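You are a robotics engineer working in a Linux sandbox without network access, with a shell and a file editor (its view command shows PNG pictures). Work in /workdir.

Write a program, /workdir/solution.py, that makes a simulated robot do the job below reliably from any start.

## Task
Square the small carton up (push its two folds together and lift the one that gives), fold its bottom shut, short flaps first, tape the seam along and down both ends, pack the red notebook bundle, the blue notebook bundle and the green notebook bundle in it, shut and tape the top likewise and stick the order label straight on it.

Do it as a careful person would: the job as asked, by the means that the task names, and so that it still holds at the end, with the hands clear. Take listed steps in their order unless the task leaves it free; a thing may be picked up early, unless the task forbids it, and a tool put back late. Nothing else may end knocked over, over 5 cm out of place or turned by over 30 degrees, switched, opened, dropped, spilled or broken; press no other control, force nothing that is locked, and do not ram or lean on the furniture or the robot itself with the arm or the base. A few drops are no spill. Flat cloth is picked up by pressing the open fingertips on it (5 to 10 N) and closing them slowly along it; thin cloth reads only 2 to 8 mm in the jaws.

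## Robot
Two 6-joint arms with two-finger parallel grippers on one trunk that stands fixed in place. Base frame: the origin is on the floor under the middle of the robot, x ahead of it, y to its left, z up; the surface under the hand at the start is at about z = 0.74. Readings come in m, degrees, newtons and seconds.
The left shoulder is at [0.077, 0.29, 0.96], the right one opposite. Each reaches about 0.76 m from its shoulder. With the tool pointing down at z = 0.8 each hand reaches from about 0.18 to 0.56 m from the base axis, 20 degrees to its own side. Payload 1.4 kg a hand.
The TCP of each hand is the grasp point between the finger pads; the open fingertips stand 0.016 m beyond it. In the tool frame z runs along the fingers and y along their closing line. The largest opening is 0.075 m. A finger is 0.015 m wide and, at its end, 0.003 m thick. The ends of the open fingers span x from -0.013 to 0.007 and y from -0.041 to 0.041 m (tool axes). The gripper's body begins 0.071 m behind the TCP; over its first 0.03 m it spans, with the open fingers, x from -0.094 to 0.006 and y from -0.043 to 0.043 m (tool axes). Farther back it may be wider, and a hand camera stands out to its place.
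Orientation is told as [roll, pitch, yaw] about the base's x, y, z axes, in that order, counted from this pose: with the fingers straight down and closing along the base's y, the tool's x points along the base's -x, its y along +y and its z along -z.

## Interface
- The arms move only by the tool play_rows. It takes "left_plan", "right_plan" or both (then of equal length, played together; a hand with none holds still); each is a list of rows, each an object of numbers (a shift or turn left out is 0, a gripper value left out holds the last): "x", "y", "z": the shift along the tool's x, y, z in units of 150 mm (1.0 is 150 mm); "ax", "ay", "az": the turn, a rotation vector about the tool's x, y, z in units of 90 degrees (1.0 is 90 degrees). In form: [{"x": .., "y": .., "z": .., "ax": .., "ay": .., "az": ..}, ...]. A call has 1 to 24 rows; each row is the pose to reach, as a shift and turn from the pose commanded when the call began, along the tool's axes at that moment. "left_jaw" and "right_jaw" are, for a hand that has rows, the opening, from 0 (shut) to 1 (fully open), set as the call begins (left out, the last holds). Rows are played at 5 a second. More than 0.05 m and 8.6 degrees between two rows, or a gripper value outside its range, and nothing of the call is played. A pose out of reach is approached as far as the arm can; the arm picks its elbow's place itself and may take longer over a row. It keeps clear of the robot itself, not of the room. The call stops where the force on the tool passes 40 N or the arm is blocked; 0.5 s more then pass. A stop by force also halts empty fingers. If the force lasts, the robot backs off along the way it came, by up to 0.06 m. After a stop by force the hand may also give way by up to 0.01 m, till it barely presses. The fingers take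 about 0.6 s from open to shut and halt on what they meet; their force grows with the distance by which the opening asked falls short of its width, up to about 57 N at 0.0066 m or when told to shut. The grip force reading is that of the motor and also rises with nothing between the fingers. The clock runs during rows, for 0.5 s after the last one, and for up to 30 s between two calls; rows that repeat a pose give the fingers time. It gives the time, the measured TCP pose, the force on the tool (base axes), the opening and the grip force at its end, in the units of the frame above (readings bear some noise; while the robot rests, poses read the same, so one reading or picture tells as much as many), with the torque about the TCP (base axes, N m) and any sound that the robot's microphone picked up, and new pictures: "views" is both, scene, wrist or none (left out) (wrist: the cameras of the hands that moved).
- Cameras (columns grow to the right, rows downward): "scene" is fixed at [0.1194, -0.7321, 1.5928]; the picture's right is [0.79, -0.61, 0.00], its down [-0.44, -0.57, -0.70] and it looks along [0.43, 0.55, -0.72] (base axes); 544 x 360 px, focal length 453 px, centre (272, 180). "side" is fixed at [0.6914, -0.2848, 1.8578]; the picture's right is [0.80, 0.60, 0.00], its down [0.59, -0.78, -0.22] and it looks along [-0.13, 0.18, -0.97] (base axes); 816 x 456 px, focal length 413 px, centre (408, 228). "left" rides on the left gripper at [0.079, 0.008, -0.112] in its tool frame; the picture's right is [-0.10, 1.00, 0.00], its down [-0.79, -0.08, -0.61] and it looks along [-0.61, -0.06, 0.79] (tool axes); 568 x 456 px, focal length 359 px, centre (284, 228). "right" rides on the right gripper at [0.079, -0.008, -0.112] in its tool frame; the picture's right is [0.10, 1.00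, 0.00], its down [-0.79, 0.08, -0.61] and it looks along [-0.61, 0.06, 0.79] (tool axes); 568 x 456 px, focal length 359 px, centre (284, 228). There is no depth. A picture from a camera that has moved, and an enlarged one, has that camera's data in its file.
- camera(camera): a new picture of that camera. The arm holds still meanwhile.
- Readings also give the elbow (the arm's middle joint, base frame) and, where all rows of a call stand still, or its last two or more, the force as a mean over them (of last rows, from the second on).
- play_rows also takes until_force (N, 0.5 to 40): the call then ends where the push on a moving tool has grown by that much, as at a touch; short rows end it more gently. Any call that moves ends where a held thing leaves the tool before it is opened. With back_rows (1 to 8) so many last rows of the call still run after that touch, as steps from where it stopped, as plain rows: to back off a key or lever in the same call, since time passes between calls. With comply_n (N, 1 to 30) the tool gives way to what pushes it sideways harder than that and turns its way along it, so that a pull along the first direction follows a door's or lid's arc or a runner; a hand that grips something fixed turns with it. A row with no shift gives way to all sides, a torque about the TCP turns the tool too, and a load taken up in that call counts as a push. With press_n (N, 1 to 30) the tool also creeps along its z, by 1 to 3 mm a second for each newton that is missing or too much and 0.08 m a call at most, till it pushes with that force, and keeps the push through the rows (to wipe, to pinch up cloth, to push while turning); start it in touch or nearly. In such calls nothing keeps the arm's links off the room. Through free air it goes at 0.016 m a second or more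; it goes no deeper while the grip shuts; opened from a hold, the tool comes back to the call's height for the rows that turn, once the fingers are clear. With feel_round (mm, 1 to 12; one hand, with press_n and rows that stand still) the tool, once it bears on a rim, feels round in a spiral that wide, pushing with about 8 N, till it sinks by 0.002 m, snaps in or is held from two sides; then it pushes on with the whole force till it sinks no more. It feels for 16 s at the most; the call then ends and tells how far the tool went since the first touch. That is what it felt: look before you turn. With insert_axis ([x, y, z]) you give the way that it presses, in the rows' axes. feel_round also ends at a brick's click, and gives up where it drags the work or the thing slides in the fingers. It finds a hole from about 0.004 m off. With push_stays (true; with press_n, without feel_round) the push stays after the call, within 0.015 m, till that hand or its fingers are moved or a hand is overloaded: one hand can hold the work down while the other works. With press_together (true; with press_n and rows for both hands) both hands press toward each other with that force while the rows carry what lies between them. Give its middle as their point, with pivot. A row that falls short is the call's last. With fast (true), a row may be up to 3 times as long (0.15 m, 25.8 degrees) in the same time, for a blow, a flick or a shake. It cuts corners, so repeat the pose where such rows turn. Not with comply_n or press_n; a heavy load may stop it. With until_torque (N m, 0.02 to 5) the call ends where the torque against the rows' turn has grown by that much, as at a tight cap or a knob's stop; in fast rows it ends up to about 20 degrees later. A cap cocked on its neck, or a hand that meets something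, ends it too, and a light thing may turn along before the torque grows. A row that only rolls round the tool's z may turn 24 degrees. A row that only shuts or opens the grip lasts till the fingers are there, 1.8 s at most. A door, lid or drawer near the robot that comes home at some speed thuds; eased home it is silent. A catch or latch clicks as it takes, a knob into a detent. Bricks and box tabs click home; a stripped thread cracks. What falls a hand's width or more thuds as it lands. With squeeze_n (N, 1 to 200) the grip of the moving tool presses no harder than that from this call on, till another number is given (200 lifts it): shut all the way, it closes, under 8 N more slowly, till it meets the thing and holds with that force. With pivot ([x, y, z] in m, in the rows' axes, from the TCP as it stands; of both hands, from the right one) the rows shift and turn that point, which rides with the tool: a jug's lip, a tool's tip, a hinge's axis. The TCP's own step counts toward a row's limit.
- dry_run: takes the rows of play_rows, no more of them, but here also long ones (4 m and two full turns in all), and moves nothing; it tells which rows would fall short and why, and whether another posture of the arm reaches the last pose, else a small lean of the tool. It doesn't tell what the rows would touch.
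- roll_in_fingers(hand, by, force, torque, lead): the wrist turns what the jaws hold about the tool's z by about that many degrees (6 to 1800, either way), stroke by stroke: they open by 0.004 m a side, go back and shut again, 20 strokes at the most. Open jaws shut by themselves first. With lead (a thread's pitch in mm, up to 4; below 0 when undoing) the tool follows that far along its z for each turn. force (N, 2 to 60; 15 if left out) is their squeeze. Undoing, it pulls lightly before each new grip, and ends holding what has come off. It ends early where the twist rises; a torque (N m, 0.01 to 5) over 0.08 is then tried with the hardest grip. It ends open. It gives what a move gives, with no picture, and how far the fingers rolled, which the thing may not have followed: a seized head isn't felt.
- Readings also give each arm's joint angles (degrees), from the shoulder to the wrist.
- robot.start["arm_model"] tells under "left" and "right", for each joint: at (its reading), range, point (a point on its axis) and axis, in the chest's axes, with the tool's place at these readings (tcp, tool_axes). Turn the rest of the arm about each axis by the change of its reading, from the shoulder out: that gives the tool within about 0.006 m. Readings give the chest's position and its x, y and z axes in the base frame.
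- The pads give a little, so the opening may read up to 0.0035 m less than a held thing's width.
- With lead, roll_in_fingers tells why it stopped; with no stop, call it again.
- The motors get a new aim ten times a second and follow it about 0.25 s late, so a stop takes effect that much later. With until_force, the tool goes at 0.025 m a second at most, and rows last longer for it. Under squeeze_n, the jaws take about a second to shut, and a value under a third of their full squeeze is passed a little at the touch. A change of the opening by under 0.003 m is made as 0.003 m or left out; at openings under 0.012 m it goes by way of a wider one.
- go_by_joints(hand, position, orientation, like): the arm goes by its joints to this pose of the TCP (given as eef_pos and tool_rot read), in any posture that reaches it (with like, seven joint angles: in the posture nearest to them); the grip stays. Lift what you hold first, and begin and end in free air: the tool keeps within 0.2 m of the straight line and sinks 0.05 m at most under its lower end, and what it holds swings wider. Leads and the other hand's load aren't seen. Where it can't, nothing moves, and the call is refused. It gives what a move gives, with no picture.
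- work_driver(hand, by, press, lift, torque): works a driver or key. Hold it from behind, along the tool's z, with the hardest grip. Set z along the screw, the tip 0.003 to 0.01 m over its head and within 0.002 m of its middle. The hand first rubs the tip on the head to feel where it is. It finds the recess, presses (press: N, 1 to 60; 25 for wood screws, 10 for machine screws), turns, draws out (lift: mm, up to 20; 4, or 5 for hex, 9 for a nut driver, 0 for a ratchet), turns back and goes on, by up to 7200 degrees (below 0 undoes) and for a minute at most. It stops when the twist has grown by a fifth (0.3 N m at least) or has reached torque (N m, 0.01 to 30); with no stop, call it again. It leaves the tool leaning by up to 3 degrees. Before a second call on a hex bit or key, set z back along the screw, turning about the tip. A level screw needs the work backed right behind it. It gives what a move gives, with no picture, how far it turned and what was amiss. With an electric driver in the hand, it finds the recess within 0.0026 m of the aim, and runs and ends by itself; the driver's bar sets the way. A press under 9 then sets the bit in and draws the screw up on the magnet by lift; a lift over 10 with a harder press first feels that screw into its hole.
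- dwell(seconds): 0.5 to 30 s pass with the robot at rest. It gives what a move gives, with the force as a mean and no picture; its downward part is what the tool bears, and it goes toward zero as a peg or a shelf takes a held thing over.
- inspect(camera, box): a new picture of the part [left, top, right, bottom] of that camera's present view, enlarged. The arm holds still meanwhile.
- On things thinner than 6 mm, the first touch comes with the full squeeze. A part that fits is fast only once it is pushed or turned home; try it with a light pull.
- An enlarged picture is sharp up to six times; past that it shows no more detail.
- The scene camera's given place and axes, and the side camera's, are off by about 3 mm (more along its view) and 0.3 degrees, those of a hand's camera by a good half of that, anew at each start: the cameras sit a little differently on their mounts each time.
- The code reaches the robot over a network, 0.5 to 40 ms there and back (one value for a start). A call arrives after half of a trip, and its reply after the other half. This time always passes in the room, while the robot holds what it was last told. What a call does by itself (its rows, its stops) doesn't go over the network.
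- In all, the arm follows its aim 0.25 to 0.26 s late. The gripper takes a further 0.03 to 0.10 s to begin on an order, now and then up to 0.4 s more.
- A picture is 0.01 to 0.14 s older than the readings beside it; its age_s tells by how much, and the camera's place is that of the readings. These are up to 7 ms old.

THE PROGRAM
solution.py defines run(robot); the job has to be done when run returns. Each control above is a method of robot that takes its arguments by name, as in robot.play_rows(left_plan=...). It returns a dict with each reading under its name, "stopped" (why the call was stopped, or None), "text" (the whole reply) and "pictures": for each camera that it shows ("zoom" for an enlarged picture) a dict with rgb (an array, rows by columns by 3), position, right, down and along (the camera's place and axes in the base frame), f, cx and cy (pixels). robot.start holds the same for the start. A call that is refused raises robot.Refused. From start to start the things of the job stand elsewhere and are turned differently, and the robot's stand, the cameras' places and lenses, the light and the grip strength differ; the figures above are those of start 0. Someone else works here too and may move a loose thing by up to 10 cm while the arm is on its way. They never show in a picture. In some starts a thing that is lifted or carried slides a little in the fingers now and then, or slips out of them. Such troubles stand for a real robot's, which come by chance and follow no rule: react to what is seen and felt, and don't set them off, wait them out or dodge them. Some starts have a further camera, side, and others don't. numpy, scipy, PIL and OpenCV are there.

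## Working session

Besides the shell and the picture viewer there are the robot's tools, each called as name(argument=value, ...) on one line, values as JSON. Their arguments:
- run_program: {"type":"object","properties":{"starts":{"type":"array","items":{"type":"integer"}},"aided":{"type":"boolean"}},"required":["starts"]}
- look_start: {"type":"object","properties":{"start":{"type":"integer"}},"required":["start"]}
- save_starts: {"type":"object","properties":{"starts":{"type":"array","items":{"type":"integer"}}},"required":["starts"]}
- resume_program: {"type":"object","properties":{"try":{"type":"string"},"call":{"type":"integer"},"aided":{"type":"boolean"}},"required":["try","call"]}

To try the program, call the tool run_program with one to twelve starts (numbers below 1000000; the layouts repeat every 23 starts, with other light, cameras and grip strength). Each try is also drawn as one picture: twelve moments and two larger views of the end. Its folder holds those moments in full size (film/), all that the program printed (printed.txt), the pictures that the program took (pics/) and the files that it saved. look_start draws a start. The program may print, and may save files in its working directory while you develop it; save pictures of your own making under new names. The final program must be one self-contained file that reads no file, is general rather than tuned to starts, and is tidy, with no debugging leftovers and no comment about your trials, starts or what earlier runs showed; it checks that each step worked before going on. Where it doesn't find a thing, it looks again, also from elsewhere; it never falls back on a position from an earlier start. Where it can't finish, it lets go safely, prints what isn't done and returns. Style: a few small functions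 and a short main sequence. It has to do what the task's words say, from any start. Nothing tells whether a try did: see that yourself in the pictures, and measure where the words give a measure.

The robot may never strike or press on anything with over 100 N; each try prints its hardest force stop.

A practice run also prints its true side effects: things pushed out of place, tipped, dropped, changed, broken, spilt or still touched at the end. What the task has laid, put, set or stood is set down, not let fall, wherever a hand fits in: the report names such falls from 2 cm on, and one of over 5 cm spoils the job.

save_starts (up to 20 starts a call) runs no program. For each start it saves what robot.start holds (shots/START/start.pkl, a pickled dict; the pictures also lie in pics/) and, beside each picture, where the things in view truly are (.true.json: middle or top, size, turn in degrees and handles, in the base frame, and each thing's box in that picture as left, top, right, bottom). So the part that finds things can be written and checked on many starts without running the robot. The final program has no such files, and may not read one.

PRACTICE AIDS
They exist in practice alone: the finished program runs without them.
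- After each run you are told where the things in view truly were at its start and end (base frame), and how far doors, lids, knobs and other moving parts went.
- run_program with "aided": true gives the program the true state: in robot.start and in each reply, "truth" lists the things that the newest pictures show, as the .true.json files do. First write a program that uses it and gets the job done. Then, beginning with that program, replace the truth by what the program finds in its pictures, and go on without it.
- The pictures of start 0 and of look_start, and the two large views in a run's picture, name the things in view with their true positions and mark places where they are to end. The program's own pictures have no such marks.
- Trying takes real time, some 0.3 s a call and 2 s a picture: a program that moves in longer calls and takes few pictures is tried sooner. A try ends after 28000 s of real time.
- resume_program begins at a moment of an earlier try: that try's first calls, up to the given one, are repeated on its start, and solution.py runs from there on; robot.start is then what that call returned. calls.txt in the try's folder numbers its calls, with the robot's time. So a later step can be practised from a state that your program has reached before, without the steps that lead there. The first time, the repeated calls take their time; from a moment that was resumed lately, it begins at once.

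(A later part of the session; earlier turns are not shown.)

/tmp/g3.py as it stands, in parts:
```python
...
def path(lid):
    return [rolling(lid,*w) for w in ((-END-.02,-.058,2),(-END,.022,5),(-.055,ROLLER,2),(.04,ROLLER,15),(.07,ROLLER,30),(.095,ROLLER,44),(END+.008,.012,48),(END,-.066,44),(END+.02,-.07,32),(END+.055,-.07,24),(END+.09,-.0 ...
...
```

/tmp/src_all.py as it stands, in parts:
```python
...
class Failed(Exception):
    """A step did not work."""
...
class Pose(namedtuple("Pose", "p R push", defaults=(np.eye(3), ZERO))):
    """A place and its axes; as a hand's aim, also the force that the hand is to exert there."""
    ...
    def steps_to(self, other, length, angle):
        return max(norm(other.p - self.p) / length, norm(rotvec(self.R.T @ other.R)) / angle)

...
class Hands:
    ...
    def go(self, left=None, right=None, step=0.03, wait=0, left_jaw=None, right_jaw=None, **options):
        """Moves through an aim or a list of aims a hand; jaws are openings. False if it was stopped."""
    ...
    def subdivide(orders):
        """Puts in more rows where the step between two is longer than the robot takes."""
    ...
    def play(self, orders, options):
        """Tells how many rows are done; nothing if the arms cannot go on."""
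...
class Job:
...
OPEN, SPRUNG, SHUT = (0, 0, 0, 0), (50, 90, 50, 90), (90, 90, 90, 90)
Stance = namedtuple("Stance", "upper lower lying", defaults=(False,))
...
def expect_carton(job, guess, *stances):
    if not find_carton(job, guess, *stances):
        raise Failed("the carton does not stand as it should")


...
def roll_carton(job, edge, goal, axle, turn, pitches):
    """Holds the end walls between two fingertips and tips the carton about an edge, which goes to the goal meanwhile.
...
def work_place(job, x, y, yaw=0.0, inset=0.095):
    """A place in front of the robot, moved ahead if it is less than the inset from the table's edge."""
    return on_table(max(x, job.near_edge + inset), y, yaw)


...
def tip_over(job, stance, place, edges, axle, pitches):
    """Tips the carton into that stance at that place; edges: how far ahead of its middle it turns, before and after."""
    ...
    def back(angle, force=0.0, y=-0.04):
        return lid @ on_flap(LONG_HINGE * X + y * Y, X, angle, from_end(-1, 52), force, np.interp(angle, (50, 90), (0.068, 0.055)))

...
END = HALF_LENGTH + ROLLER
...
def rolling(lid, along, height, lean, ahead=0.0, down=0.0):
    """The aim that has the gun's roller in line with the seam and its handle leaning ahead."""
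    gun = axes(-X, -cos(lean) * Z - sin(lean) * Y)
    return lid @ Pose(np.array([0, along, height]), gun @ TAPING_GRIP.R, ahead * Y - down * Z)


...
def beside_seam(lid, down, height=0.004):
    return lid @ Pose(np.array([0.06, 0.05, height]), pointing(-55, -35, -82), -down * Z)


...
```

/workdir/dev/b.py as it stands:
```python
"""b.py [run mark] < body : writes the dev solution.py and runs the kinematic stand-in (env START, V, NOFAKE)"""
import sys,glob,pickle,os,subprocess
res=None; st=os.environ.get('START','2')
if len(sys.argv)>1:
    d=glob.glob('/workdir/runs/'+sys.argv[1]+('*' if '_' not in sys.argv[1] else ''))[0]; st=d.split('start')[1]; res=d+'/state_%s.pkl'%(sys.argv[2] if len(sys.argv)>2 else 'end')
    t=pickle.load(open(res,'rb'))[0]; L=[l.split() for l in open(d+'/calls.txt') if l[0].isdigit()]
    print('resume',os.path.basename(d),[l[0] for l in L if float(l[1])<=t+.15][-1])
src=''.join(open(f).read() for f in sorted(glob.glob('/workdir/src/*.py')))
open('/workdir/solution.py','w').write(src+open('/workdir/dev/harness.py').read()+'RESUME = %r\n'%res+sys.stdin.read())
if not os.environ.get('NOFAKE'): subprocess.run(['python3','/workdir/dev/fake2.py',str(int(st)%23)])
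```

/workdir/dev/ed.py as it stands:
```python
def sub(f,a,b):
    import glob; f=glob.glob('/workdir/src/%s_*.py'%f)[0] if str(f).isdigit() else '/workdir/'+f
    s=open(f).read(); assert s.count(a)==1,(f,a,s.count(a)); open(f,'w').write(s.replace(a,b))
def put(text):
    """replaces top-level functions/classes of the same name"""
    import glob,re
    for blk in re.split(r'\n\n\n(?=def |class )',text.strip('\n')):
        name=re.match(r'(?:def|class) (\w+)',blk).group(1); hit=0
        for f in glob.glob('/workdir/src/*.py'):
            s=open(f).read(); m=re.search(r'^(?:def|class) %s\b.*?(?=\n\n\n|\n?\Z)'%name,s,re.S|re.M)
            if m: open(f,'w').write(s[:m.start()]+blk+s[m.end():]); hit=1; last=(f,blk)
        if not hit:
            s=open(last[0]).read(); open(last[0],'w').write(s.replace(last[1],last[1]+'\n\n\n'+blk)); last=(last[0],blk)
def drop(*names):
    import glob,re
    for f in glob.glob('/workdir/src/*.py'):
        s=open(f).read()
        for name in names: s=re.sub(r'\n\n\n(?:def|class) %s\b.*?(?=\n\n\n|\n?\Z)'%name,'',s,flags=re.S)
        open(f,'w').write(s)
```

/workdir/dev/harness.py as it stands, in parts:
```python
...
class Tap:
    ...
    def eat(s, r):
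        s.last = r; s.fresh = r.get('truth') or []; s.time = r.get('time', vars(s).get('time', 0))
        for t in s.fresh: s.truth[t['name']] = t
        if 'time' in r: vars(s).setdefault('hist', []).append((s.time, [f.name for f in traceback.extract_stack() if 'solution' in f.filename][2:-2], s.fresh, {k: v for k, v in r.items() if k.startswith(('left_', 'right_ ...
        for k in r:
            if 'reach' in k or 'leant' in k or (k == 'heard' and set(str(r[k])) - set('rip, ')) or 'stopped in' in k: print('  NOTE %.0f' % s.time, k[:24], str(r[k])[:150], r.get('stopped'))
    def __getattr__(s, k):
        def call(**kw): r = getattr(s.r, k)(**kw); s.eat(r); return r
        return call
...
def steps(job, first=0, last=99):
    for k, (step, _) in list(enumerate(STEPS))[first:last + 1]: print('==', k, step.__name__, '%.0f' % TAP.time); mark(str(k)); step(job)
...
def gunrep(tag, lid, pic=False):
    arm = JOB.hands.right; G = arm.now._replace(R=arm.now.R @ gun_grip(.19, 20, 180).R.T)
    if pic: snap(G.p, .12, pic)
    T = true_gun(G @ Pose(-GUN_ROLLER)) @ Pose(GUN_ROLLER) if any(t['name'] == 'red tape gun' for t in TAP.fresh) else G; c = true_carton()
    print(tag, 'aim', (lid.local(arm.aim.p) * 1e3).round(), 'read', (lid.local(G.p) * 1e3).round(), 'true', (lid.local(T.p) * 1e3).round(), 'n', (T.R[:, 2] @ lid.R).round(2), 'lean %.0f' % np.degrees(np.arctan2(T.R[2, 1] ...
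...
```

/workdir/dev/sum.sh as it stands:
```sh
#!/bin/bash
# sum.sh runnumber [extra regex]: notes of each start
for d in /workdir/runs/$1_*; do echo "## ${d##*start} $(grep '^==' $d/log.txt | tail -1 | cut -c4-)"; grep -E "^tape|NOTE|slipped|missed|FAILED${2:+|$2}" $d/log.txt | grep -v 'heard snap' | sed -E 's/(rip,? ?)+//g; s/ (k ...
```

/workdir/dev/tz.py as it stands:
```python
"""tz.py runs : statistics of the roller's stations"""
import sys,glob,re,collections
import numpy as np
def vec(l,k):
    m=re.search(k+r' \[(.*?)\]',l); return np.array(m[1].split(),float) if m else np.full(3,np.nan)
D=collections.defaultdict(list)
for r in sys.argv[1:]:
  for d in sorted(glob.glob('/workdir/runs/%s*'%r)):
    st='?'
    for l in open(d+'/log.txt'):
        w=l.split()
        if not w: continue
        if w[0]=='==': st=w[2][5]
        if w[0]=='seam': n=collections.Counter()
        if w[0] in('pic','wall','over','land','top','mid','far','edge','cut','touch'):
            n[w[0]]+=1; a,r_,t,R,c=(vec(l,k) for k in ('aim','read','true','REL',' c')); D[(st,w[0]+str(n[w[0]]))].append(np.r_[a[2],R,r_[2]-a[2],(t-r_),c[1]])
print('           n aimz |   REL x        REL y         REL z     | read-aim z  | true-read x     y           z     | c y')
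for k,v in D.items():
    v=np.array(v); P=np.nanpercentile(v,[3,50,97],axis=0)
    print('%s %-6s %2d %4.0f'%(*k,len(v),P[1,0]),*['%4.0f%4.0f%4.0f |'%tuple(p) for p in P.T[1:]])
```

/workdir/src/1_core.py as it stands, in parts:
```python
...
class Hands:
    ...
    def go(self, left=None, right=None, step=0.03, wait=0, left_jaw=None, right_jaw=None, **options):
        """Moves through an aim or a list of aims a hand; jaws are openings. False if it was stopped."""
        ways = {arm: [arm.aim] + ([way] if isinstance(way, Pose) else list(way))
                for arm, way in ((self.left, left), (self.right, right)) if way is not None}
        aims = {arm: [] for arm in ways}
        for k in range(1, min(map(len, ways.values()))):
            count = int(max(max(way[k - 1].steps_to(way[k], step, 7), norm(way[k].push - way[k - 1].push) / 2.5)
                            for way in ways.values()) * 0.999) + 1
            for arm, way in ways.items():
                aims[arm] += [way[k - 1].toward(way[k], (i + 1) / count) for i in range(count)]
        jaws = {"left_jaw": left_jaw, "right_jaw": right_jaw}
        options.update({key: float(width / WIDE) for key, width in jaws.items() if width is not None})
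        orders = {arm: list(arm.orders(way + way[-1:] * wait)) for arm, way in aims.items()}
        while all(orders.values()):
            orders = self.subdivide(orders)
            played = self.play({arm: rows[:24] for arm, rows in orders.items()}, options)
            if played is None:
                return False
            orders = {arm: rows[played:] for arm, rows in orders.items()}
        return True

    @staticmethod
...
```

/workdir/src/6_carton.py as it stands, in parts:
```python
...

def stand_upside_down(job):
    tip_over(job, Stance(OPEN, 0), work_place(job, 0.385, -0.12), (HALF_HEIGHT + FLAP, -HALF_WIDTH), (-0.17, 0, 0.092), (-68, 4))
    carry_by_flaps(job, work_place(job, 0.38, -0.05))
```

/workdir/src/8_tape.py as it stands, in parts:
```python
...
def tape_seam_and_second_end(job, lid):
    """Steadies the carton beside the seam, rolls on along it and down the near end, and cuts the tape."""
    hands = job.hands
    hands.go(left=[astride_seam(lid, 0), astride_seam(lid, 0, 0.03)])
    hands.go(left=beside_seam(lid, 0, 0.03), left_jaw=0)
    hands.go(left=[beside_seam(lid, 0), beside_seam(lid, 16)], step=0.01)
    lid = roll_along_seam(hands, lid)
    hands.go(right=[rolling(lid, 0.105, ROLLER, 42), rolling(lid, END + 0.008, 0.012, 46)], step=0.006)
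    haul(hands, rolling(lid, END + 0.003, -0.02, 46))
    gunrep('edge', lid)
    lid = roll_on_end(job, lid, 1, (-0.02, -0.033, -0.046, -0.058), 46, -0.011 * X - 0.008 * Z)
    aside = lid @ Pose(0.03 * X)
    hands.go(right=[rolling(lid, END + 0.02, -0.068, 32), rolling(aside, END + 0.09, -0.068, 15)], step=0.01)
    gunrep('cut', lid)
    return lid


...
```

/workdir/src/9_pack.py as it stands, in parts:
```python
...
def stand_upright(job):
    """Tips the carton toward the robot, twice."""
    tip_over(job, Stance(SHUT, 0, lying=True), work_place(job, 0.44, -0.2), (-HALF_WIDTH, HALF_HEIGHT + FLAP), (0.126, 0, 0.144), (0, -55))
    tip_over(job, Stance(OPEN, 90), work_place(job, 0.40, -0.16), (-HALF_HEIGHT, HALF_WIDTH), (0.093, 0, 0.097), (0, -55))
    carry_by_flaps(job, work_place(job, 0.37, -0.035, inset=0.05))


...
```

```bash
cd /workdir && for s in 131 143; do head -400 runs/091_start$s/log.txt | awk '!/out of reach/ || n++<6' > /tmp/l.txt; cp /tmp/l.txt runs/091_start$s/log.txt; head -1200 runs/091_start$s/calls.txt > /tmp/c.txt; done; sed -n 1,37p runs/091_start131/log.txt | sed -E 's/ +/ /g; s/\. / /g; s/\.\]/]/g' | cut -c1-170; echo; sed -n 186,207p runs/091_start143/log.txt | sed -E 's/ +/ /g; s/\. / /g; s/\.\]/]/g' | cut -c1-210; ls runs/091_start143 runs/091_start143/film
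```

```text
== 0 survey 0
 fit_flat 0s [ 0.455 -0.271 -30 ] 0.8793984962406015
 calibrate 60s [ 0.455 -0.263 -32.326] 2.467512800886224
 sight_gun 83s 0.43
 sight_gun 84s 0.85
 sight_gun 86s 0.85
 seek 86s tape gun (0.595 -0.595 10.8)
 find_gun 86s true mid [ 0.458 -0.575 0.769] 11 [-0 -0 1] tail err [ 5 5 -0] 0 deg
== 1 make_room 86
 seek 88s red bundle (0.428 0.044 -47.9)
== 2 square_up 109
 fit_flat 118s [ 0.453 -0.261 -32.25 ] 0.9420391862441476
slide 0.3869 [14, 0] [ 0.454 -0.269 0.746] None l [ 0.531 -0.09 0.746] e[-12 -11 0] F[2 5 2] r [ 0.323 -0.416 0.757] e[ 1 9 11] F[-1 1 1]
slid 0.3601 [ 0.398 -0.244 0.748] None l [ 0.363 -0.044 0.759] e[ -0 -25 13] F[ 5 -4 -3] r [ 0.354 -0.403 0.754] e[-8 25 8] F[-5 3 2]
 fit_flat 140s [ 0.389 -0.253 -3.5 ] 0.9528070357366833
slide 0.3911 [0, 0] [ 0.396 -0.253 0.746] (-3.0, 0) l [ 0.302 -0.054 0.745] e[ -3 -10 1] F[ 5 -1 -2] r [ 0.281 -0.444 0.746] e[-2 8 1] F[-0 -1 1]
slid 0.3881 [ 0.393 -0.221 0.748] (-1.0, 1) l [ 0.288 -0.028 0.749] e[ -2 -11 5] F[ 2 0 -0] r [ 0.287 -0.416 0.746] e[-5 10 1] F[ 1 -6 -2]
 fit_flat 159s [ 0.385 -0.22 -1 ] 0.9505982227076404
 sight_gun 163s 0.86
 seek 163s tape gun (0.593 -0.603 10.0)
 find_gun 163s true mid [ 0.458 -0.576 0.769] 11 [ 0 -0 1] tail err [2 3 0] 1 deg
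hindrance 0 0 [ 0.392 -0.22 0.746] None l [ 0.307 -0.019 1.064] e[-4 -3 -0] F[-3 5 -4] r [ 0.384 -0.518 1.013] e[-5 1 -1] F[-6 5 -4]
handle 0.7193 [ 0.392 -0.22 0.746] None l [ 0.307 -0.019 1.064] e[-4 -3 -0] F[-4 4 -5] r [ 0.392 -0.593 0.802] e[ 0 1 -1] F[ 1 -2 1]
 sight_gun 186s 0.85
 seek 186s tape gun (0.510 -0.654 19.1)
 find_gun 186s true mid [ 0.369 -0.649 0.769] 18 [-0 0 1] tail err [ 7 -0 0] 1 deg
 fit_flat 190s [ 0.385 -0.22 -1 ] 0.9498928294996726
8 -0.001733 [ 0.388 -0.218 0.76 ] None l [ 0.354 -0.024 0.745] e[-15 -8 2] F[ 2 6 -2] r [ 0.367 -0.419 0.777] e[ 1 5 -5] F[ 0 -11 -2]
12 -0.004109 lw=12 [ 0.385 -0.215 0.762] None l [ 0.352 -0.023 0.746] e[-17 -7 2] F[ 3 14 -4] r [ 0.366 -0.415 0.779] e[-0 9 -4] F[ -0 -14 0]
16 -0.004943 lw=13 [ 0.385 -0.214 0.762] None l [ 0.346 -0.023 0.745] e[-23 -8 1] F[ 4 15 -1] r [ 0.369 -0.414 0.781] e[ 3 9 -6] F[ 0 -18 -1]
12 -0.01723 lw=32 [ 0.382 -0.205 0.787] None l [ 0.347 -0.023 0.745] e[-23 -7 1] F[-0 12 -4] r [ 0.365 -0.394 0.829] e[-1 13 2] F[ 2 -14 4]
135 lw=135 [ 0.348 -0.236 0.863] None l [ 0.402 -0.156 0.831] e[-13 -3 -10] F[-0 6 -6] r [ 0.414 -0.308 0.901] e[-1 5 0] F[ 2 -8 1]
85 lw=88 [ 0.355 -0.26 0.824] None l [ 0.416 -0.135 0.749] e[ 1 -5 6] F[-2 1 3] r [ 0.411 -0.377 0.913] e[-4 -0 1] F[-3 4 -1]
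 fit_carton 232s [ 0.352 -0.261 2.125 -0.5 ] 0.97
 find_carton 232s (0.352 -0.261 2.1) skew -0.5 True true [ 0.355 -0.261 0.824] [2.0] lw=88
== 3 stand_upside_down 232
axle 0.2397 lw=89 [ 0.355 -0.258 0.824] (3.0, 0) l [ 0.313 -0.141 0.832] e[-0 4 -0] F[-1 10 3] r [ 0.324 -0.38 0.834] e[ 2 -0 2] F[-0 -5 1]

pic 1 0.53 aim [ -0 -146 12] read [ 3 -132 13] true [ 0 -133 18] n [-1 -0.01 -0.02] lean 2 c [ -4 -3 -57] REL [ 5 -129 17] kbf=90 ktf=90 fbf=90 ftf=90 lbf=89 ltf=90 lw=88 rtf=90 
 NOTE 1046 heard rip, snap, rip None
wall aim [ -9 -126 -62] read [ -0 -126 -53] true [ -5 -128 -50] n [-1 -0.01 -0.03] lean 3 c [ -4 -3 -57] REL [ -1 -125 -51] kbf=90 ktf=90 fbf=90 ftf=90 lbf=89 ltf=90 lw=88 rtf=90 rip, snap, rip
wall aim [ -9 -126 -46] read [ -0 -126 -42] true [ -5 -129 -40] n [-1 -0.02 -0.03] lean 4 c [ -4 -3 -57] REL [ -0 -126 -41] kbf=90 ktf=90 fbf=90 ftf=90 lbf=89 ltf=90 lw=88 rtf=90 
wall aim [ -9 -126 -23] read [ -0 -127 -22] true [ -4 -130 -19] n [-1 -0.01 -0.03] lean 4 c [ -4 -3 -57] REL [ 0 -126 -20] kbf=90 ktf=90 fbf=90 ftf=90 lbf=89 ltf=90 lw=88 rtf=90 rip
over aim [ 3 -104 15] read [ -2 -101 15] true [ -5 -105 20] n [-1 0 -0.01] lean 9 c [ -4 -3 -57] REL [ -1 -102 19] kbf=90 ktf=90 fbf=90 ftf=90 lbf=89 ltf=90 lw=88 rtf=90 
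land aim [ 2 -102 10] read [ -0 -101 10] true [ -4 -104 14] n [-1 0 -0.01] lean 9 c [ -4 -3 -57] REL [ 0 -100 13] kbf=90 ktf=90 fbf=90 ftf=90 lbf=89 ltf=90 lw=88 rtf=90 rip
top aim [ -3 -60 12] read [ -1 -48 12] true [ -6 -49 14] n [-1 -0.02 -0.02] lean 1 c [ -4 -3 -57] REL [ -2 -45 13] kbf=90 ktf=90 fbf=90 ftf=90 lbf=89 ltf=90 lw=88 rtf=90 rip
mid aim [ -2 -20 12] read [ -3 -15 12] true [ -7 -19 14] n [-1 0 -0.01] lean 7 c [ -4 -3 -57] REL [ -3 -15 13] ktf=90 fbf=90 ftf=90 lbf=89 ltf=90 lw=88 rtf=90 rip
mid aim [-1 18 12] read [ 2 18 12] true [-3 15 14] n [-1 -0 -0.01] lean 14 c [ -4 -3 -57] REL [ 1 18 13] ktf=90 fbf=90 ftf=90 lbf=89 ltf=90 lw=88 rtf=90 rip
mid aim [-2 48 12] read [ 2 51 13] true [-3 46 14] n [-1 -0.01 -0.02] lean 24 c [ -4 -3 -57] REL [ 0 49 13] ktf=90 fbf=90 ftf=90 lbf=89 ltf=90 lw=88 rtf=90 rip
mid aim [-3 72 12] read [ 2 74 12] true [-1 71 14] n [-1 -0.01 -0.01] lean 33 c [ -4 -3 -57] REL [ 2 74 13] ktf=90 fbf=90 ftf=90 lbf=89 ltf=90 lw=88 rtf=90 
mid aim [-4 92 12] read [ 3 98 13] true [-1 96 14] n [-1 -0.02 -0.02] lean 39 c [ -4 -3 -57] REL [ 2 99 13] ktf=90 fbf=90 ftf=90 lbf=89 ltf=90 lw=88 rtf=90 rip
edge aim [ -3 133 -23] read [ -0 129 -20] true [ -1 127 -19] n [-1 -0 -0.01] lean 48 c [ -4 -3 -57] REL [ 2 130 -21] ktf=90 fbf=90 ftf=90 lbf=89 ltf=90 lw=88 rtf=90 
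wall aim [-11 126 -28] read [ -5 124 -24] true [ -6 124 -22] n [-1 0.01 -0.03] lean 47 c [ -4 -3 -57] REL [ -2 127 -23] ktf=90 fbf=90 ftf=90 lbf=89 ltf=90 lw=88 rtf=90 rip
wall aim [ -9 126 -38] read [ -0 126 -35] true [ -1 127 -33] n [-1 -0 -0.03] lean 46 c [ -4 -1 -57] REL [ 2 128 -34] ktf=90 fbf=90 ftf=90 lbf=89 ltf=90 lw=88 rtf=90 
wall aim [ -9 126 -49] read [ -0 126 -47] true [ 0 126 -44] n [-1 -0.01 -0.03] lean 46 c [ -4 -1 -57] REL [ 4 128 -46] ktf=90 fbf=90 ftf=90 lbf=89 ltf=90 lw=88 rtf=90 rip
 NOTE 1079 heard snap, rip None
wall aim [ -9 126 -61] read [ 0 127 -58] true [ 0 125 -56] n [-1 -0.01 -0.03] lean 46 c [ -4 -1 -57] REL [ 3 127 -57] ktf=90 fbf=90 ftf=90 lbf=89 ltf=90 lw=88 rtf=90 snap, rip
 NOTE 1083 heard snap None
cut aim [ 30 216 -68] read [ 31 211 -67] true [ 30 211 -67] n [-1 -0 -0.01] lean 16 c [ -4 -1 -57] REL [ 33 212 -68] ktf=90 fbf=90 ftf=90 lbf=89 ltf=90 lw=88 rtf=90 snap
 NOTE 1084 right hand out of reach, row 1 (row 1: the arm would meet the other arm; short by 0.034 m and 1.0 degrees) None
runs/091_start143:
calls.txt
film
film.png
log.txt
pics
printed.txt
solution.py
state_0.pkl
state_1.pkl
state_2.pkl
state_3.pkl
state_4.pkl
state_5.pkl
state_6.pkl
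state_7.pkl
state_8.pkl
state_9.pkl
state_slid.pkl
state_turned0.pkl
state_turned90.pkl

runs/091_start143/film:
00_0s.png
01_263s.png
02_970s.png
03_2215s.png
04_3341s.png
05_5039s.png
06_7597s.png
07_9329s.png
08_11455s.png
09_14065s.png
10_17270s.png
11_20623s.png
```

```bash
cd /workdir && dev/sum.sh 091 'lip' | grep -v "out of reach"; python3 dev/tz.py 091
```

```text
## 131 3 stand_upside_down 232
## 137 11 put_gun_back 1429
tape [34 29 29 28 37 36 37 36 34 35 35 38 37 39 23 17 15] snap
tape [32 29 32 30 36 37 36 35 35 35 37 40 37 38 20 14 14] 
tape [29 28 36 36 37 37 37 39 38 38 36 33 32 31 30 24 20] snap ktf=90 ftf=90
 NOTE 1238 heard snap,
tape [29 30 34 35 37 37 36 38 38 37 37 34 35 34 27 23 18] snap ktf=90 ftf=90
## 139 11 put_gun_back 1485
tape [36 35 34 32 31 33 30 32 34 36 37 35 34 38 15 13 14] snap
tape [37 35 34 32 34 32 31 33 34 36 38 33 33 34 14 15 13] snap
 NOTE 1056 heard snap,
tape [35 33 32 33 33 34 34 34 31 32 35 19 19 18 30 29 28] ktf=90 ftf=90
 NOTE 1293 heard snap,
tape [35 33 33 32 32 34 32 32 31 31 34 22 22 21 27 25 12] ktf=90 ftf=90
## 142 11 put_gun_back 1417
tape [38 35 34 32 32 32 35 31 33 34 37 32 30 30 15 14 13] 
tape [33 36 34 30 34 31 34 34 32 35 36 31 29 31 15 15 13] 
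 NOTE 1048 heard snap,
tape [33 35 34 33 34 32 33 32 32 31 32 18 16 15 25 24 20] ktf=90 ftf=90
tape [35 34 34 33 35 34 32 31 33 33 34 14 17 16 23 22 11] snap ktf=90 ftf=90
## 143 9 tape_top 977
tape [32 30 34 32 33 29 28 28 27 27 28 37 35 36 21 19 20] 
tape [32 29 34 33 28 29 27 28 25 27 28 37 36 36 21 20 21] 
 NOTE 1046 heard snap,
## 144 11 put_gun_back 1357
tape [36 37 33 34 32 34 34 34 33 35 35 34 35 35 22 21 19] 
tape [36 35 37 34 32 34 34 33 32 35 35 33 33 33 22 19 22] 
tape [36 38 38 36 38 34 34 35 35 36 37 28 27 25 39 38 24] ktf=90 ftf=90
 NOTE 1210 stopped in row 5 (right the held thing left the tool; the commanded pose is now the measured one stopped in row 5 (right hand): the held thing left the tool; t
slipped
tape [36 37 37 36 37 33 34 35 36 37 38 28 25 25 40 38 33] ktf=90 ftf=90
           n aimz |   REL x        REL y         REL z     | read-aim z  | true-read x     y           z     | c y
b pic1   10   12    1   4  19 | -152-140-130 |   12  22  30 |   -0   5   8 |   -4   4  17 |   -9  -0   2 |    0   5  11 |   -6   1   1 |
b wall1  10  -62  -12  -1   2 | -126-125-125 |  -59 -52 -45 |    3   6  10 |  -11  -4   3 |   -1   2   4 |   -0   3   8 |   -6   1   1 |
b wall2  10  -44  -11  -4  -1 | -126-125-124 |  -40 -36 -28 |    1   4  11 |  -11  -2   3 |   -1   2   4 |    1   4   8 |   -6   0   1 |
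b wall3  10  -23  -12  -4  -1 | -127-126-125 |  -22 -14  -6 |    2   6   9 |  -12  -3   2 |   -1   0   5 |   -0   4   8 |   -6   0   1 |
b over1  10   14  -12  -0   3 | -105-102 -98 |   14  20  25 |    0   2   7 |  -10  -2   4 |   -4  -2   2 |    0   5   9 |   -6  -0   1 |
b land1  10   10  -17  -4   4 | -104 -98 -92 |   13  13  14 |   -4  -0   3 |  -12  -4   2 |   -2   0   3 |    0   4   7 |   -6  -0   1 |
b top1   10   12  -13  -4   3 |  -57 -48 -37 |   13  13  14 |   -6  -2   1 |  -11  -4   2 |   -1   0   4 |   -0   3   7 |   -6  -0   1 |
b mid1   10   12  -13  -4   1 |  -28 -20 -15 |   13  13  13 |   -6  -2   3 |  -12  -4   2 |   -3  -1   4 |   -2   2   7 |   -6  -0   1 |
b mid2   10   12  -11  -3   0 |   15  20  25 |   13  13  13 |   -6  -2   3 |  -11  -4   2 |   -2   1   5 |   -2   2   7 |   -6  -0   1 |
b mid3   10   12   -9  -1   1 |   50  53  58 |   13  13  13 |   -5  -0   4 |  -12  -4   1 |   -3   0   4 |   -3   2   6 |   -6  -0   1 |
b mid4   10   12   -5   0   5 |   74  78  82 |   12  13  13 |   -5  -1   3 |  -11  -3   2 |   -3  -1   6 |   -2   2   5 |   -6  -0   1 |
b mid5   10   12   -6   0   5 |   94  98 103 |   12  13  14 |   -5  -2   2 |  -10  -4   1 |   -3   0   6 |   -1   2   5 |   -6  -0   1 |
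b edge1  10  -25   -7   1   3 |  127 128 133 |  -21 -18 -16 |   -1   5  10 |   -9  -2   2 |   -3  -2   1 |   -2   4   9 |   -6   0   1 |
b wall4  10  -28   -8  -3   0 |  126 128 128 |  -22 -18 -15 |    5   8  12 |   -6  -2   3 |   -1   2   5 |   -2   3   8 |  -12  -5   1 |
b wall5  10  -42   -3   4   6 |  126 127 128 |  -34 -31 -29 |    4   9  13 |   -6  -2   2 |   -1   1   6 |   -1   4   8 |   -2   1   4 |
b wall6  10  -55   -3   4   9 |  125 127 128 |  -45 -44 -41 |    6   9  12 |   -6  -2   2 |   -2   1   5 |   -0   4   8 |   -1   1   4 |
b wall7  10  -67   -2   4   9 |  126 127 128 |  -57 -57 -55 |    4  10  12 |   -6  -1   3 |   -1   0   5 |   -1   4   8 |   -1   0   4 |
b cut1   10  -68   30  36  41 |  207 212 215 |  -70 -68 -62 |   -2   1   7 |   -9  -1   3 |   -1   2   5 |   -4   2   6 |   -1   1   4 |
t pic1    8   12   -6   2   7 | -145-140-130 |   17  20  24 |   -1   2   6 |   -3   3  11 |   -3  -2   4 |    3   7  10 |   -3   0   1 |
t wall1   8  -62   -4   2   5 | -127-126-125 |  -62 -54 -48 |    0   2   9 |   -4   2   9 |   -2   0   4 |    1   6   9 |   -3   0   1 |
t wall2   8  -40   -3   0   2 | -127-125-124 |  -43 -40 -35 |   -5  -2   4 |   -4   2   9 |   -3   1   4 |    0   6   8 |   -3  -0   1 |
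t wall3   8  -18   -2  -0   2 | -126-126-124 |  -21 -18 -12 |   -5  -4   5 |   -3   2   8 |   -3   1   4 |    0   5   8 |   -3  -0   1 |
t over1   8   18   -3  -2   0 | -103-101 -96 |   13  20  21 |   -9  -6   2 |   -3   2  10 |   -4  -3   3 |    1   6  10 |   -3  -0   1 |
t land1   8   10   -4   1   6 | -106-102 -97 |   13  13  14 |   -5  -0   3 |   -3   2   8 |   -3  -1   2 |    2   5  10 |   -3  -0   1 |
t top1    8   12   -4   0   5 |  -63 -56 -44 |   13  13  14 |   -5  -2   2 |   -4   2   8 |   -2  -1   3 |    0   4   7 |   -3  -0   1 |
t mid1    8   12   -4   0   5 |  -30 -25 -15 |   13  14  14 |   -5  -2   3 |   -4   1   9 |   -4  -0   2 |    0   5   8 |   -3  -0   1 |
t mid2    8   12   -2   2   6 |   13  18  21 |   13  14  14 |   -5  -2   3 |   -4   2  10 |   -3   0   3 |    0   4   8 |   -3  -0   1 |
t mid3    8   12   -2  -0   3 |   49  53  55 |   12  13  14 |   -5  -2   3 |   -4   0   8 |   -5   0   4 |   -1   4   7 |   -3  -0   1 |
t mid4    8   12    0   2   5 |   74  79  80 |   13  13  13 |   -4  -2   2 |   -3   2   9 |   -3   0   4 |   -0   4   6 |   -3  -0   1 |
t mid5    8   12    1   2   4 |   95  98 101 |   12  13  13 |   -3  -2   2 |   -3   2   8 |   -3   0   5 |    0   4   5 |   -3  -0   1 |
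t edge1   8  -20   -3   2   3 |  127 128 130 |  -22 -20 -18 |   -5  -2   6 |   -1   3   9 |   -5  -1   2 |    1   5   9 |   -3  -0   1 |
t wall4   8  -28   -4  -1   2 |  126 127 128 |  -26 -22 -19 |   -0   4   8 |   -0   3   8 |   -2   0   6 |    1   4   9 |   -3  -0   1 |
t wall5   8  -38    0   2   5 |  126 126 128 |  -35 -32 -30 |   -2   4   8 |   -0   2   8 |   -2   1   5 |    1   5   8 |   -2   0   5 |
t wall6   8  -50    1   3   5 |  126 126 128 |  -47 -45 -41 |   -1   4   9 |    0   3   8 |   -3  -0   6 |    2   4   9 |   -2  -0   5 |
t wall7   8  -62    1   2   3 |  126 127 128 |  -59 -57 -54 |   -1   4   8 |    0   3   8 |   -2   0   6 |    1   5   7 |   -2  -0   5 |
t cut1    8  -68   28  31  36 |  203 210 216 |  -74 -72 -62 |   -5  -4   4 |   -1   4   9 |   -4   0   4 |   -2   4   8 |   -2  -0   5 |
```

```bash
cd /workdir && grep -H "^135 " runs/08[047]*/log.txt runs/09*/log.txt | sed -E 's/runs.//; s/_start//; s/.log.txt:135//; s/ +/ /g; s/\. / /g; s/\.\]/]/g; s/F\[[^]]*\]//g' | cut -c1-150; cat > /tmp/body.py <<'E'
def body(job): steps(job,9,9)
E
sed -i 's/if g<.012: F.note(.arms.,-g\*1e3)/if g<.04: F.note("arms",-g*1e3)/' dev/fake2.py; python3 dev/b.py 091_start143 turned90 < /tmp/body.py | cut -c1-150; cat dev/base.py | grep -n -A14 "def arm_balls" | cut -c1-220
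```

```text
080117 lw=135 [ 0.431 -0.224 0.861] (0.0, 20) l [ 0.404 -0.151 0.826] e[-11 2 -13]  r [ 0.419 -0.301 0.896] e[ 4 6 -1] 
080118 lw=135 [ 0.434 -0.227 0.862] (1.0, 20) l [ 0.403 -0.151 0.831] e[-12 1 -12]  r [ 0.418 -0.305 0.903] e[3 6 2] 
080119 lw=135 [ 0.435 -0.228 0.864] None l [ 0.402 -0.154 0.833] e[-13 -2 -10]  r [ 0.42 -0.307 0.903] e[5 4 1] 
080120 lw=135 [ 0.443 -0.232 0.864] (-4.0, 20) l [ 0.406 -0.153 0.833] e[-9 -0 -9]  r [ 0.419 -0.305 0.903] e[4 5 3] 
080121 lw=135 [ 0.443 -0.228 0.863] (2.0, 20) l [ 0.403 -0.154 0.834] e[-12 -2 -10]  r [ 0.418 -0.308 0.902] e[ 3 4 -1] 
080122 lw=135 [ 0.423 -0.23 0.863] (1.0, 21) l [ 0.402 -0.153 0.83 ] e[-13 -0 -11]  r [ 0.419 -0.307 0.899] e[ 4 3 -0] 
080123 lw=135 [ 0.428 -0.223 0.866] (1.0, 20) l [ 0.403 -0.153 0.835] e[-12 0 -8]  r [ 0.418 -0.305 0.905] e[3 7 2] 
080129 lw=135 [ 0.473 -0.229 0.857] (0.0, 20) l [ 0.455 -0.151 0.83 ] e[ -5 1 -14]  r [ 0.456 -0.308 0.897] e[-4 5 -7] 
084118 lw=135 [ 0.434 -0.227 0.862] (0.0, 20) l [ 0.401 -0.151 0.832] e[-14 1 -10]  r [ 0.418 -0.306 0.903] e[3 6 2] 
084120 lw=135 [ 0.43 -0.228 0.865] (2.0, 20) l [ 0.403 -0.153 0.831] e[-12 0 -10]  r [ 0.419 -0.304 0.903] e[4 6 3] 
084123 lw=135 [ 0.426 -0.224 0.867] (1.0, 20) l [ 0.403 -0.153 0.837] e[-12 -0 -6]  r [ 0.42 -0.306 0.907] e[5 6 4] 
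084124 lw=135 [ 0.428 -0.232 0.863] None l [ 0.406 -0.153 0.829] e[ -9 -1 -12]  r [ 0.418 -0.308 0.901] e[3 3 1] 
084125 lw=135 [ 0.434 -0.229 0.864] None l [ 0.404 -0.153 0.83 ] e[-11 -0 -11]  r [ 0.421 -0.305 0.902] e[6 5 2] 
084126 lw=135 [ 0.433 -0.225 0.86 ] (0.0, 20) l [ 0.404 -0.152 0.826] e[-11 1 -13]  r [ 0.42 -0.302 0.897] e[5 6 1] 
084127 lw=135 [ 0.433 -0.229 0.86 ] (2.0, 20) l [ 0.402 -0.153 0.829] e[-13 -1 -14]  r [ 0.421 -0.305 0.901] e[6 3 1] 
084129 lw=135 [ 0.474 -0.229 0.859] (1.0, 22) l [ 0.456 -0.149 0.833] e[ -4 4 -10]  r [ 0.456 -0.302 0.904] e[-4 12 1] 
087124 lw=135 [ 0.43 -0.231 0.863] None l [ 0.406 -0.153 0.828] e[ -9 -1 -13]  r [ 0.417 -0.307 0.898] e[ 2 3 -1] 
087128 lw=135 [ 0.436 -0.227 0.863] None l [ 0.41 -0.152 0.832] e[ -5 0 -10]  r [ 0.418 -0.306 0.903] e[3 5 2] 
087129 lw=135 [ 0.473 -0.227 0.859] (4.0, 20) l [ 0.437 -0.153 0.83 ] e[-11 -1 -13]  r [ 0.454 -0.307 0.902] e[ 6 5 -0] 
087130 lw=135 [ 0.428 -0.222 0.859] None l [ 0.407 -0.152 0.823] e[ -8 1 -15]  r [ 0.417 -0.304 0.895] e[2 4 0] 
087131 lw=135 [ 0.433 -0.23 0.864] None l [ 0.405 -0.154 0.831] e[-10 -2 -11]  r [ 0.418 -0.307 0.903] e[3 6 1] 
087132 lw=135 [ 0.428 -0.229 0.863] None l [ 0.399 -0.154 0.83 ] e[-16 -1 -12]  r [ 0.422 -0.306 0.9 ] e[7 5 0] 
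087133 lw=135 [ 0.432 -0.224 0.86 ] None l [ 0.41 -0.15 0.825] e[ -5 3 -14]  r [ 0.419 -0.303 0.897] e[4 7 0] 
087134 lw=135 [ 0.432 -0.226 0.859] None l [ 0.405 -0.15 0.827] e[-10 3 -15]  r [ 0.418 -0.303 0.899] e[ 3 7 -2] 
090131 lw=135 [ 0.436 -0.23 0.862] None l [ 0.402 -0.155 0.829] e[-13 -2 -13]  r [ 0.411 -0.309 0.904] e[-4 6 2] 
090135 lw=135 [ 0.434 -0.23 0.863] None l [ 0.4 -0.154 0.831] e[-15 -2 -9]  r [ 0.424 -0.306 0.902] e[9 4 3] 
090136 lw=135 [ 0.426 -0.225 0.861] (0.0, 20) l [ 0.403 -0.15 0.827] e[-12 3 -14]  r [ 0.417 -0.304 0.899] e[ 2 7 -1] 
090137 lw=135 [ 0.436 -0.224 0.863] None l [ 0.406 -0.152 0.83 ] e[ -9 1 -11]  r [ 0.417 -0.305 0.901] e[2 6 1] 
090138 lw=135 [ 0.429 -0.224 0.861] (0.0, 20) l [ 0.405 -0.151 0.827] e[-10 2 -13]  r [ 0.421 -0.302 0.899] e[6 5 1] 
090139 lw=135 [ 0.439 -0.224 0.863] None l [ 0.406 -0.154 0.83 ] e[ -9 -1 -11]  r [ 0.419 -0.309 0.901] e[4 5 0] 
090140 lw=135 [ 0.433 -0.23 0.865] (-3.0, 20) l [ 0.405 -0.154 0.832] e[-10 -1 -9]  r [ 0.416 -0.307 0.902] e[1 5 1] 
090141 lw=135 [ 0.434 -0.227 0.864] None l [ 0.406 -0.152 0.832] e[ -9 0 -10]  r [ 0.419 -0.305 0.903] e[4 5 2] 
091131 lw=135 [ 0.348 -0.236 0.863] None l [ 0.402 -0.156 0.831] e[-13 -3 -10]  r [ 0.414 -0.308 0.901] e[-1 5 0] 
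091137 lw=135 [ 0.431 -0.225 0.861] None l [ 0.405 -0.151 0.826] e[-10 1 -14]  r [ 0.418 -0.305 0.897] e[ 3 5 -1] 
091139 lw=135 [ 0.437 -0.225 0.863] None l [ 0.409 -0.153 0.831] e[ -6 -0 -10]  r [ 0.418 -0.308 0.9 ] e[ 3 4 -0] 
091142 lw=135 [ 0.438 -0.229 0.863] None l [ 0.403 -0.154 0.832] e[-12 -2 -10]  r [ 0.419 -0.307 0.902] e[4 4 1] 
091143 lw=135 [ 0.426 -0.227 0.861] (-1.0, 20) l [ 0.405 -0.149 0.828] e[-10 4 -13]  r [ 0.417 -0.3 0.898] e[ 2 8 -0] 
091144 lw=135 [ 0.441 -0.225 0.862] (-1.0, 20) l [ 0.408 -0.151 0.829] e[ -7 1 -12]  r [ 0.418 -0.304 0.9 ] e[ 3 7 -0] 
fake 5 t=125
    gun table tape_top>tape>bring_gun -17.5 [1460] 
resume 091_start143 673
166:def arm_balls(k, q, w):
167-    p, R, pts, axs = k.chain(q); B = hand_balls(w)
168-    out = [np.c_[p + B[:, :3] @ R.T, B[:, 3]]]
169-    for a, c, n, r in ((pts[4], pts[5], 2, .036), (pts[2], pts[3], 6, .04), (pts[1], pts[2], 4, .045)):
170-        out.append(np.c_[np.linspace(a, c, n + 1)[1:] if r > .044 else np.linspace(a, c, n), np.full(n, r)])
171-    return np.vstack(out)
172-def box_gap(B, box):
173-    c, R, half = box; d = np.abs((B[:, :3] - c) @ R) - half
174-    return np.linalg.norm(np.maximum(d, 0), axis=1) + np.minimum(d.max(1), 0) - B[:, 3]
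175-BODY = (np.array([.06, 0, .855]), np.eye(3), np.array([.12, .42, .04]))
176-def margin(k, q): return min((q - k.lim[:, 0]).min(), (k.lim[:, 1] - q).min())
177-def gun_grasp(s, tau, a=-0.205, deep=0.005):
178-    """tool pose in the gun frame (a,b,n)"""
179-    z = np.array([np.sin(np.radians(tau)), 0, -np.cos(np.radians(tau))]); return np.array([a, 0.0435, 0]) + deep * z, frame_y(z, s * Y)
180-def gun_pose(P, d, lean):
```

View /workdir/runs/091_start143/film/03_2215s.png

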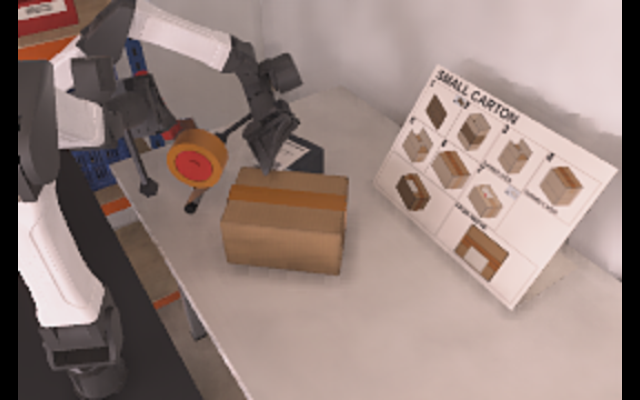

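```bash
cd /workdir && python3 - <<'E'
from PIL import Image; import glob, numpy as np
F=sorted(glob.glob('runs/091_start143/film/*.png'))[3:]
ims=[np.array(Image.open(f).convert('RGB'))[40:300,120:400] for f in F[::2]]
Image.fromarray(np.hstack(ims)).save('/tmp/m.png'); print(F[::2])
E
grep -l "other arm" runs/*/log.txt | head; grep -h -B1 "other arm" runs/0[5-8]*/log.txt | cut -c1-150
```

```text
['runs/091_start143/film/03_2215s.png', 'runs/091_start143/film/05_5039s.png', 'runs/091_start143/film/07_9329s.png', 'runs/091_start143/film/09_14065s.png', 'runs/091_start143/film/11_20623s.png']
runs/075_start107/log.txt
runs/075_start110/log.txt
runs/091_start143/log.txt
wall aim [ -0. 126. -58.] read [ 15. 126. -46.] true [ 20. 127. -43.] n [-1.   -0.01 -0.07] lean 44 c [  7.  -0. -58.] kbf=90 fbf=90 lbf=90 lw=87 rbf=
  NOTE 427 right hand out of reach, approached as far as the arm can row 12 (row 12: the arm would meet the other arm; short by 0.005 m and 2.0 degree
--
wall aim [  0. 126. -58.] read [  7. 129. -52.] true [ 17. 131. -53.] n [-0.99 -0.03 -0.1 ] lean 43 c [  6.   2. -58.] kbf=90 fbf=90 lbf=90 lw=87 rbf=
  NOTE 439 right hand out of reach, approached as far as the arm can row 8 (row 8: the arm would meet the other arm; short by 0.005 m and 2.0 degrees)
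```

View /tmp/m.png

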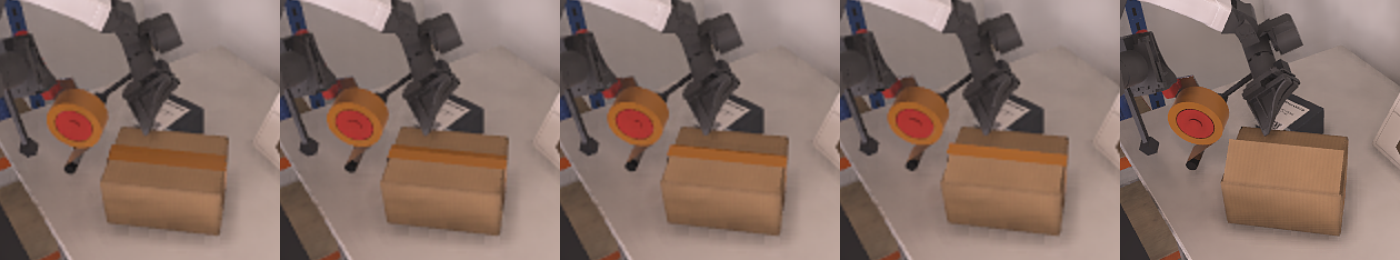

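```bash
cd /workdir && python3 - <<'E'
import sys; sys.path.insert(0,'dev')
from ed import *
sub(1,'''        while all(orders.values()):
            orders = self.subdivide(orders)
            played = self.play({arm: rows[:24] for arm, rows in orders.items()}, options)
            if played is None:
                return False
            orders = {arm: rows[played:] for arm, rows in orders.items()}
        return True
''','''        for _ in range(60):
            orders = self.subdivide(orders)
            played = self.play({arm: rows[:24] for arm, rows in orders.items()}, options)
            if played is None:
                return False
            orders = {arm: rows[played:] for arm, rows in orders.items()}
            if not all(orders.values()):
                return True
        raise Failed("an arm cannot go the way that it should")
''')
sub(8,'''    hands.go(right=[rolling(lid, END + 0.02, -0.068, 32), rolling(aside, END + 0.09, -0.068, 15)], step=0.01)
    gunrep('cut', lid)
''','''    hands.go(right=[rolling(lid, END + 0.02, -0.068, 32), rolling(aside, END + 0.09, -0.068, 15)], step=0.01)
    gunrep('cut', lid)
    hands.go(left=[beside_seam(lid, 0), beside_seam(lid, 0, 0.03), beside_seam(lid @ Pose(0.05 * X), 0, 0.05)])
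''')
sub(6,'''def stand_upside_down(job):
''','''def lay_within_reach(job):
    """Where the lying carton has got to a place at which the hands cannot tip it, carries it back."""
    place = work_place(job, 0.43, -0.22)
    if job.carton.steps_to(place, 0.045, 20) > 1:
        roll_carton(job, job.carton, place, 0.11 * Z, 0, (-20, -20))
        expect_carton(job, place)


def stand_upside_down(job):
    lay_within_reach(job)
''')
sub(9,'''    tip_over(job, Stance(OPEN, 90), work_place''','''    lay_within_reach(job)
    tip_over(job, Stance(OPEN, 90), work_place''')
sub('dev/harness.py',"def call(**kw): r = getattr(s.r, k)(**kw); s.eat(r); return r","def call(**kw): assert len(s.hist) < 2200; r = getattr(s.r, k)(**kw); s.eat(r); return r")
E
grep -n "while " src/*.py; for d in runs/08[047]* runs/09*; do awk '/== 6/{f=1} f&&/find_carton/{print $3,$4,$5; exit}' $d/log.txt; done | sort | awk 'NR%3==1' | tr '\n' ' '
cat > /tmp/body.py <<'E'
def body(job): steps(job,3,5)
E
python3 dev/b.py 091_start131 3 < /tmp/body.py | cut -c1-150
```

```text
src/3_vision.py:122:    while size > 0.03:
src/9_pack.py:65:    """Grips the end of the label that stands out; backs off while the feeder's lip is between the fingers too."""
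(0.422 -0.201 4.5) (0.431 -0.205 -2.6) (0.435 -0.201 -0.5) (0.438 -0.201 0.0) (0.439 -0.200 -4.0) (0.441 -0.200 -2.0) (0.441 -0.203 -3.4) (0.443 -0.200 -2.4) (0.443 -0.204 -2.1) (0.446 -0.204 -5.8) (0.448 -0.203 -1.8) fake 16 t=272
    relaxed right stand_upside_down>tip_over>roll_carton 8.32 [1227] [-15.  25.  75.  84.  57. -13.]
    relaxed right stand_upside_down>tip_over>expect_carton>carton_views>view_from_side>look 4.15 [518] [-15.  23.  76.  84.  57. -15.]
    relaxed right tape_bottom>tape>move_carton>turn_carton 13.4 [1273] [ -6.  57.  24.  77.  30. -54.]
    relaxed right tape_bottom>tape>move_carton>turn_carton>expect_carton>carton_views>view_from_side>look 8.78 [518] [ -6.  56.  24.  78.  31. -54.]
    gun table tape_bottom>tape>bring_gun -17.5 [1471] 
    carton right tape_bottom>tape>bring_gun -8.9 [1471] 
    carton right tape_bottom>tape>lay_gun_down 19.3 [1504] 
    relaxed left tape_bottom>tape 10.9 [1634] [18. 52. 24. 64. 29. -1.]
    relaxed left tape_bottom>tape>expect_carton>carton_views>view_from_side>look 5.26 [518] [19. 51. 24. 66. 31. -2.]
resume 091_start131 159
```

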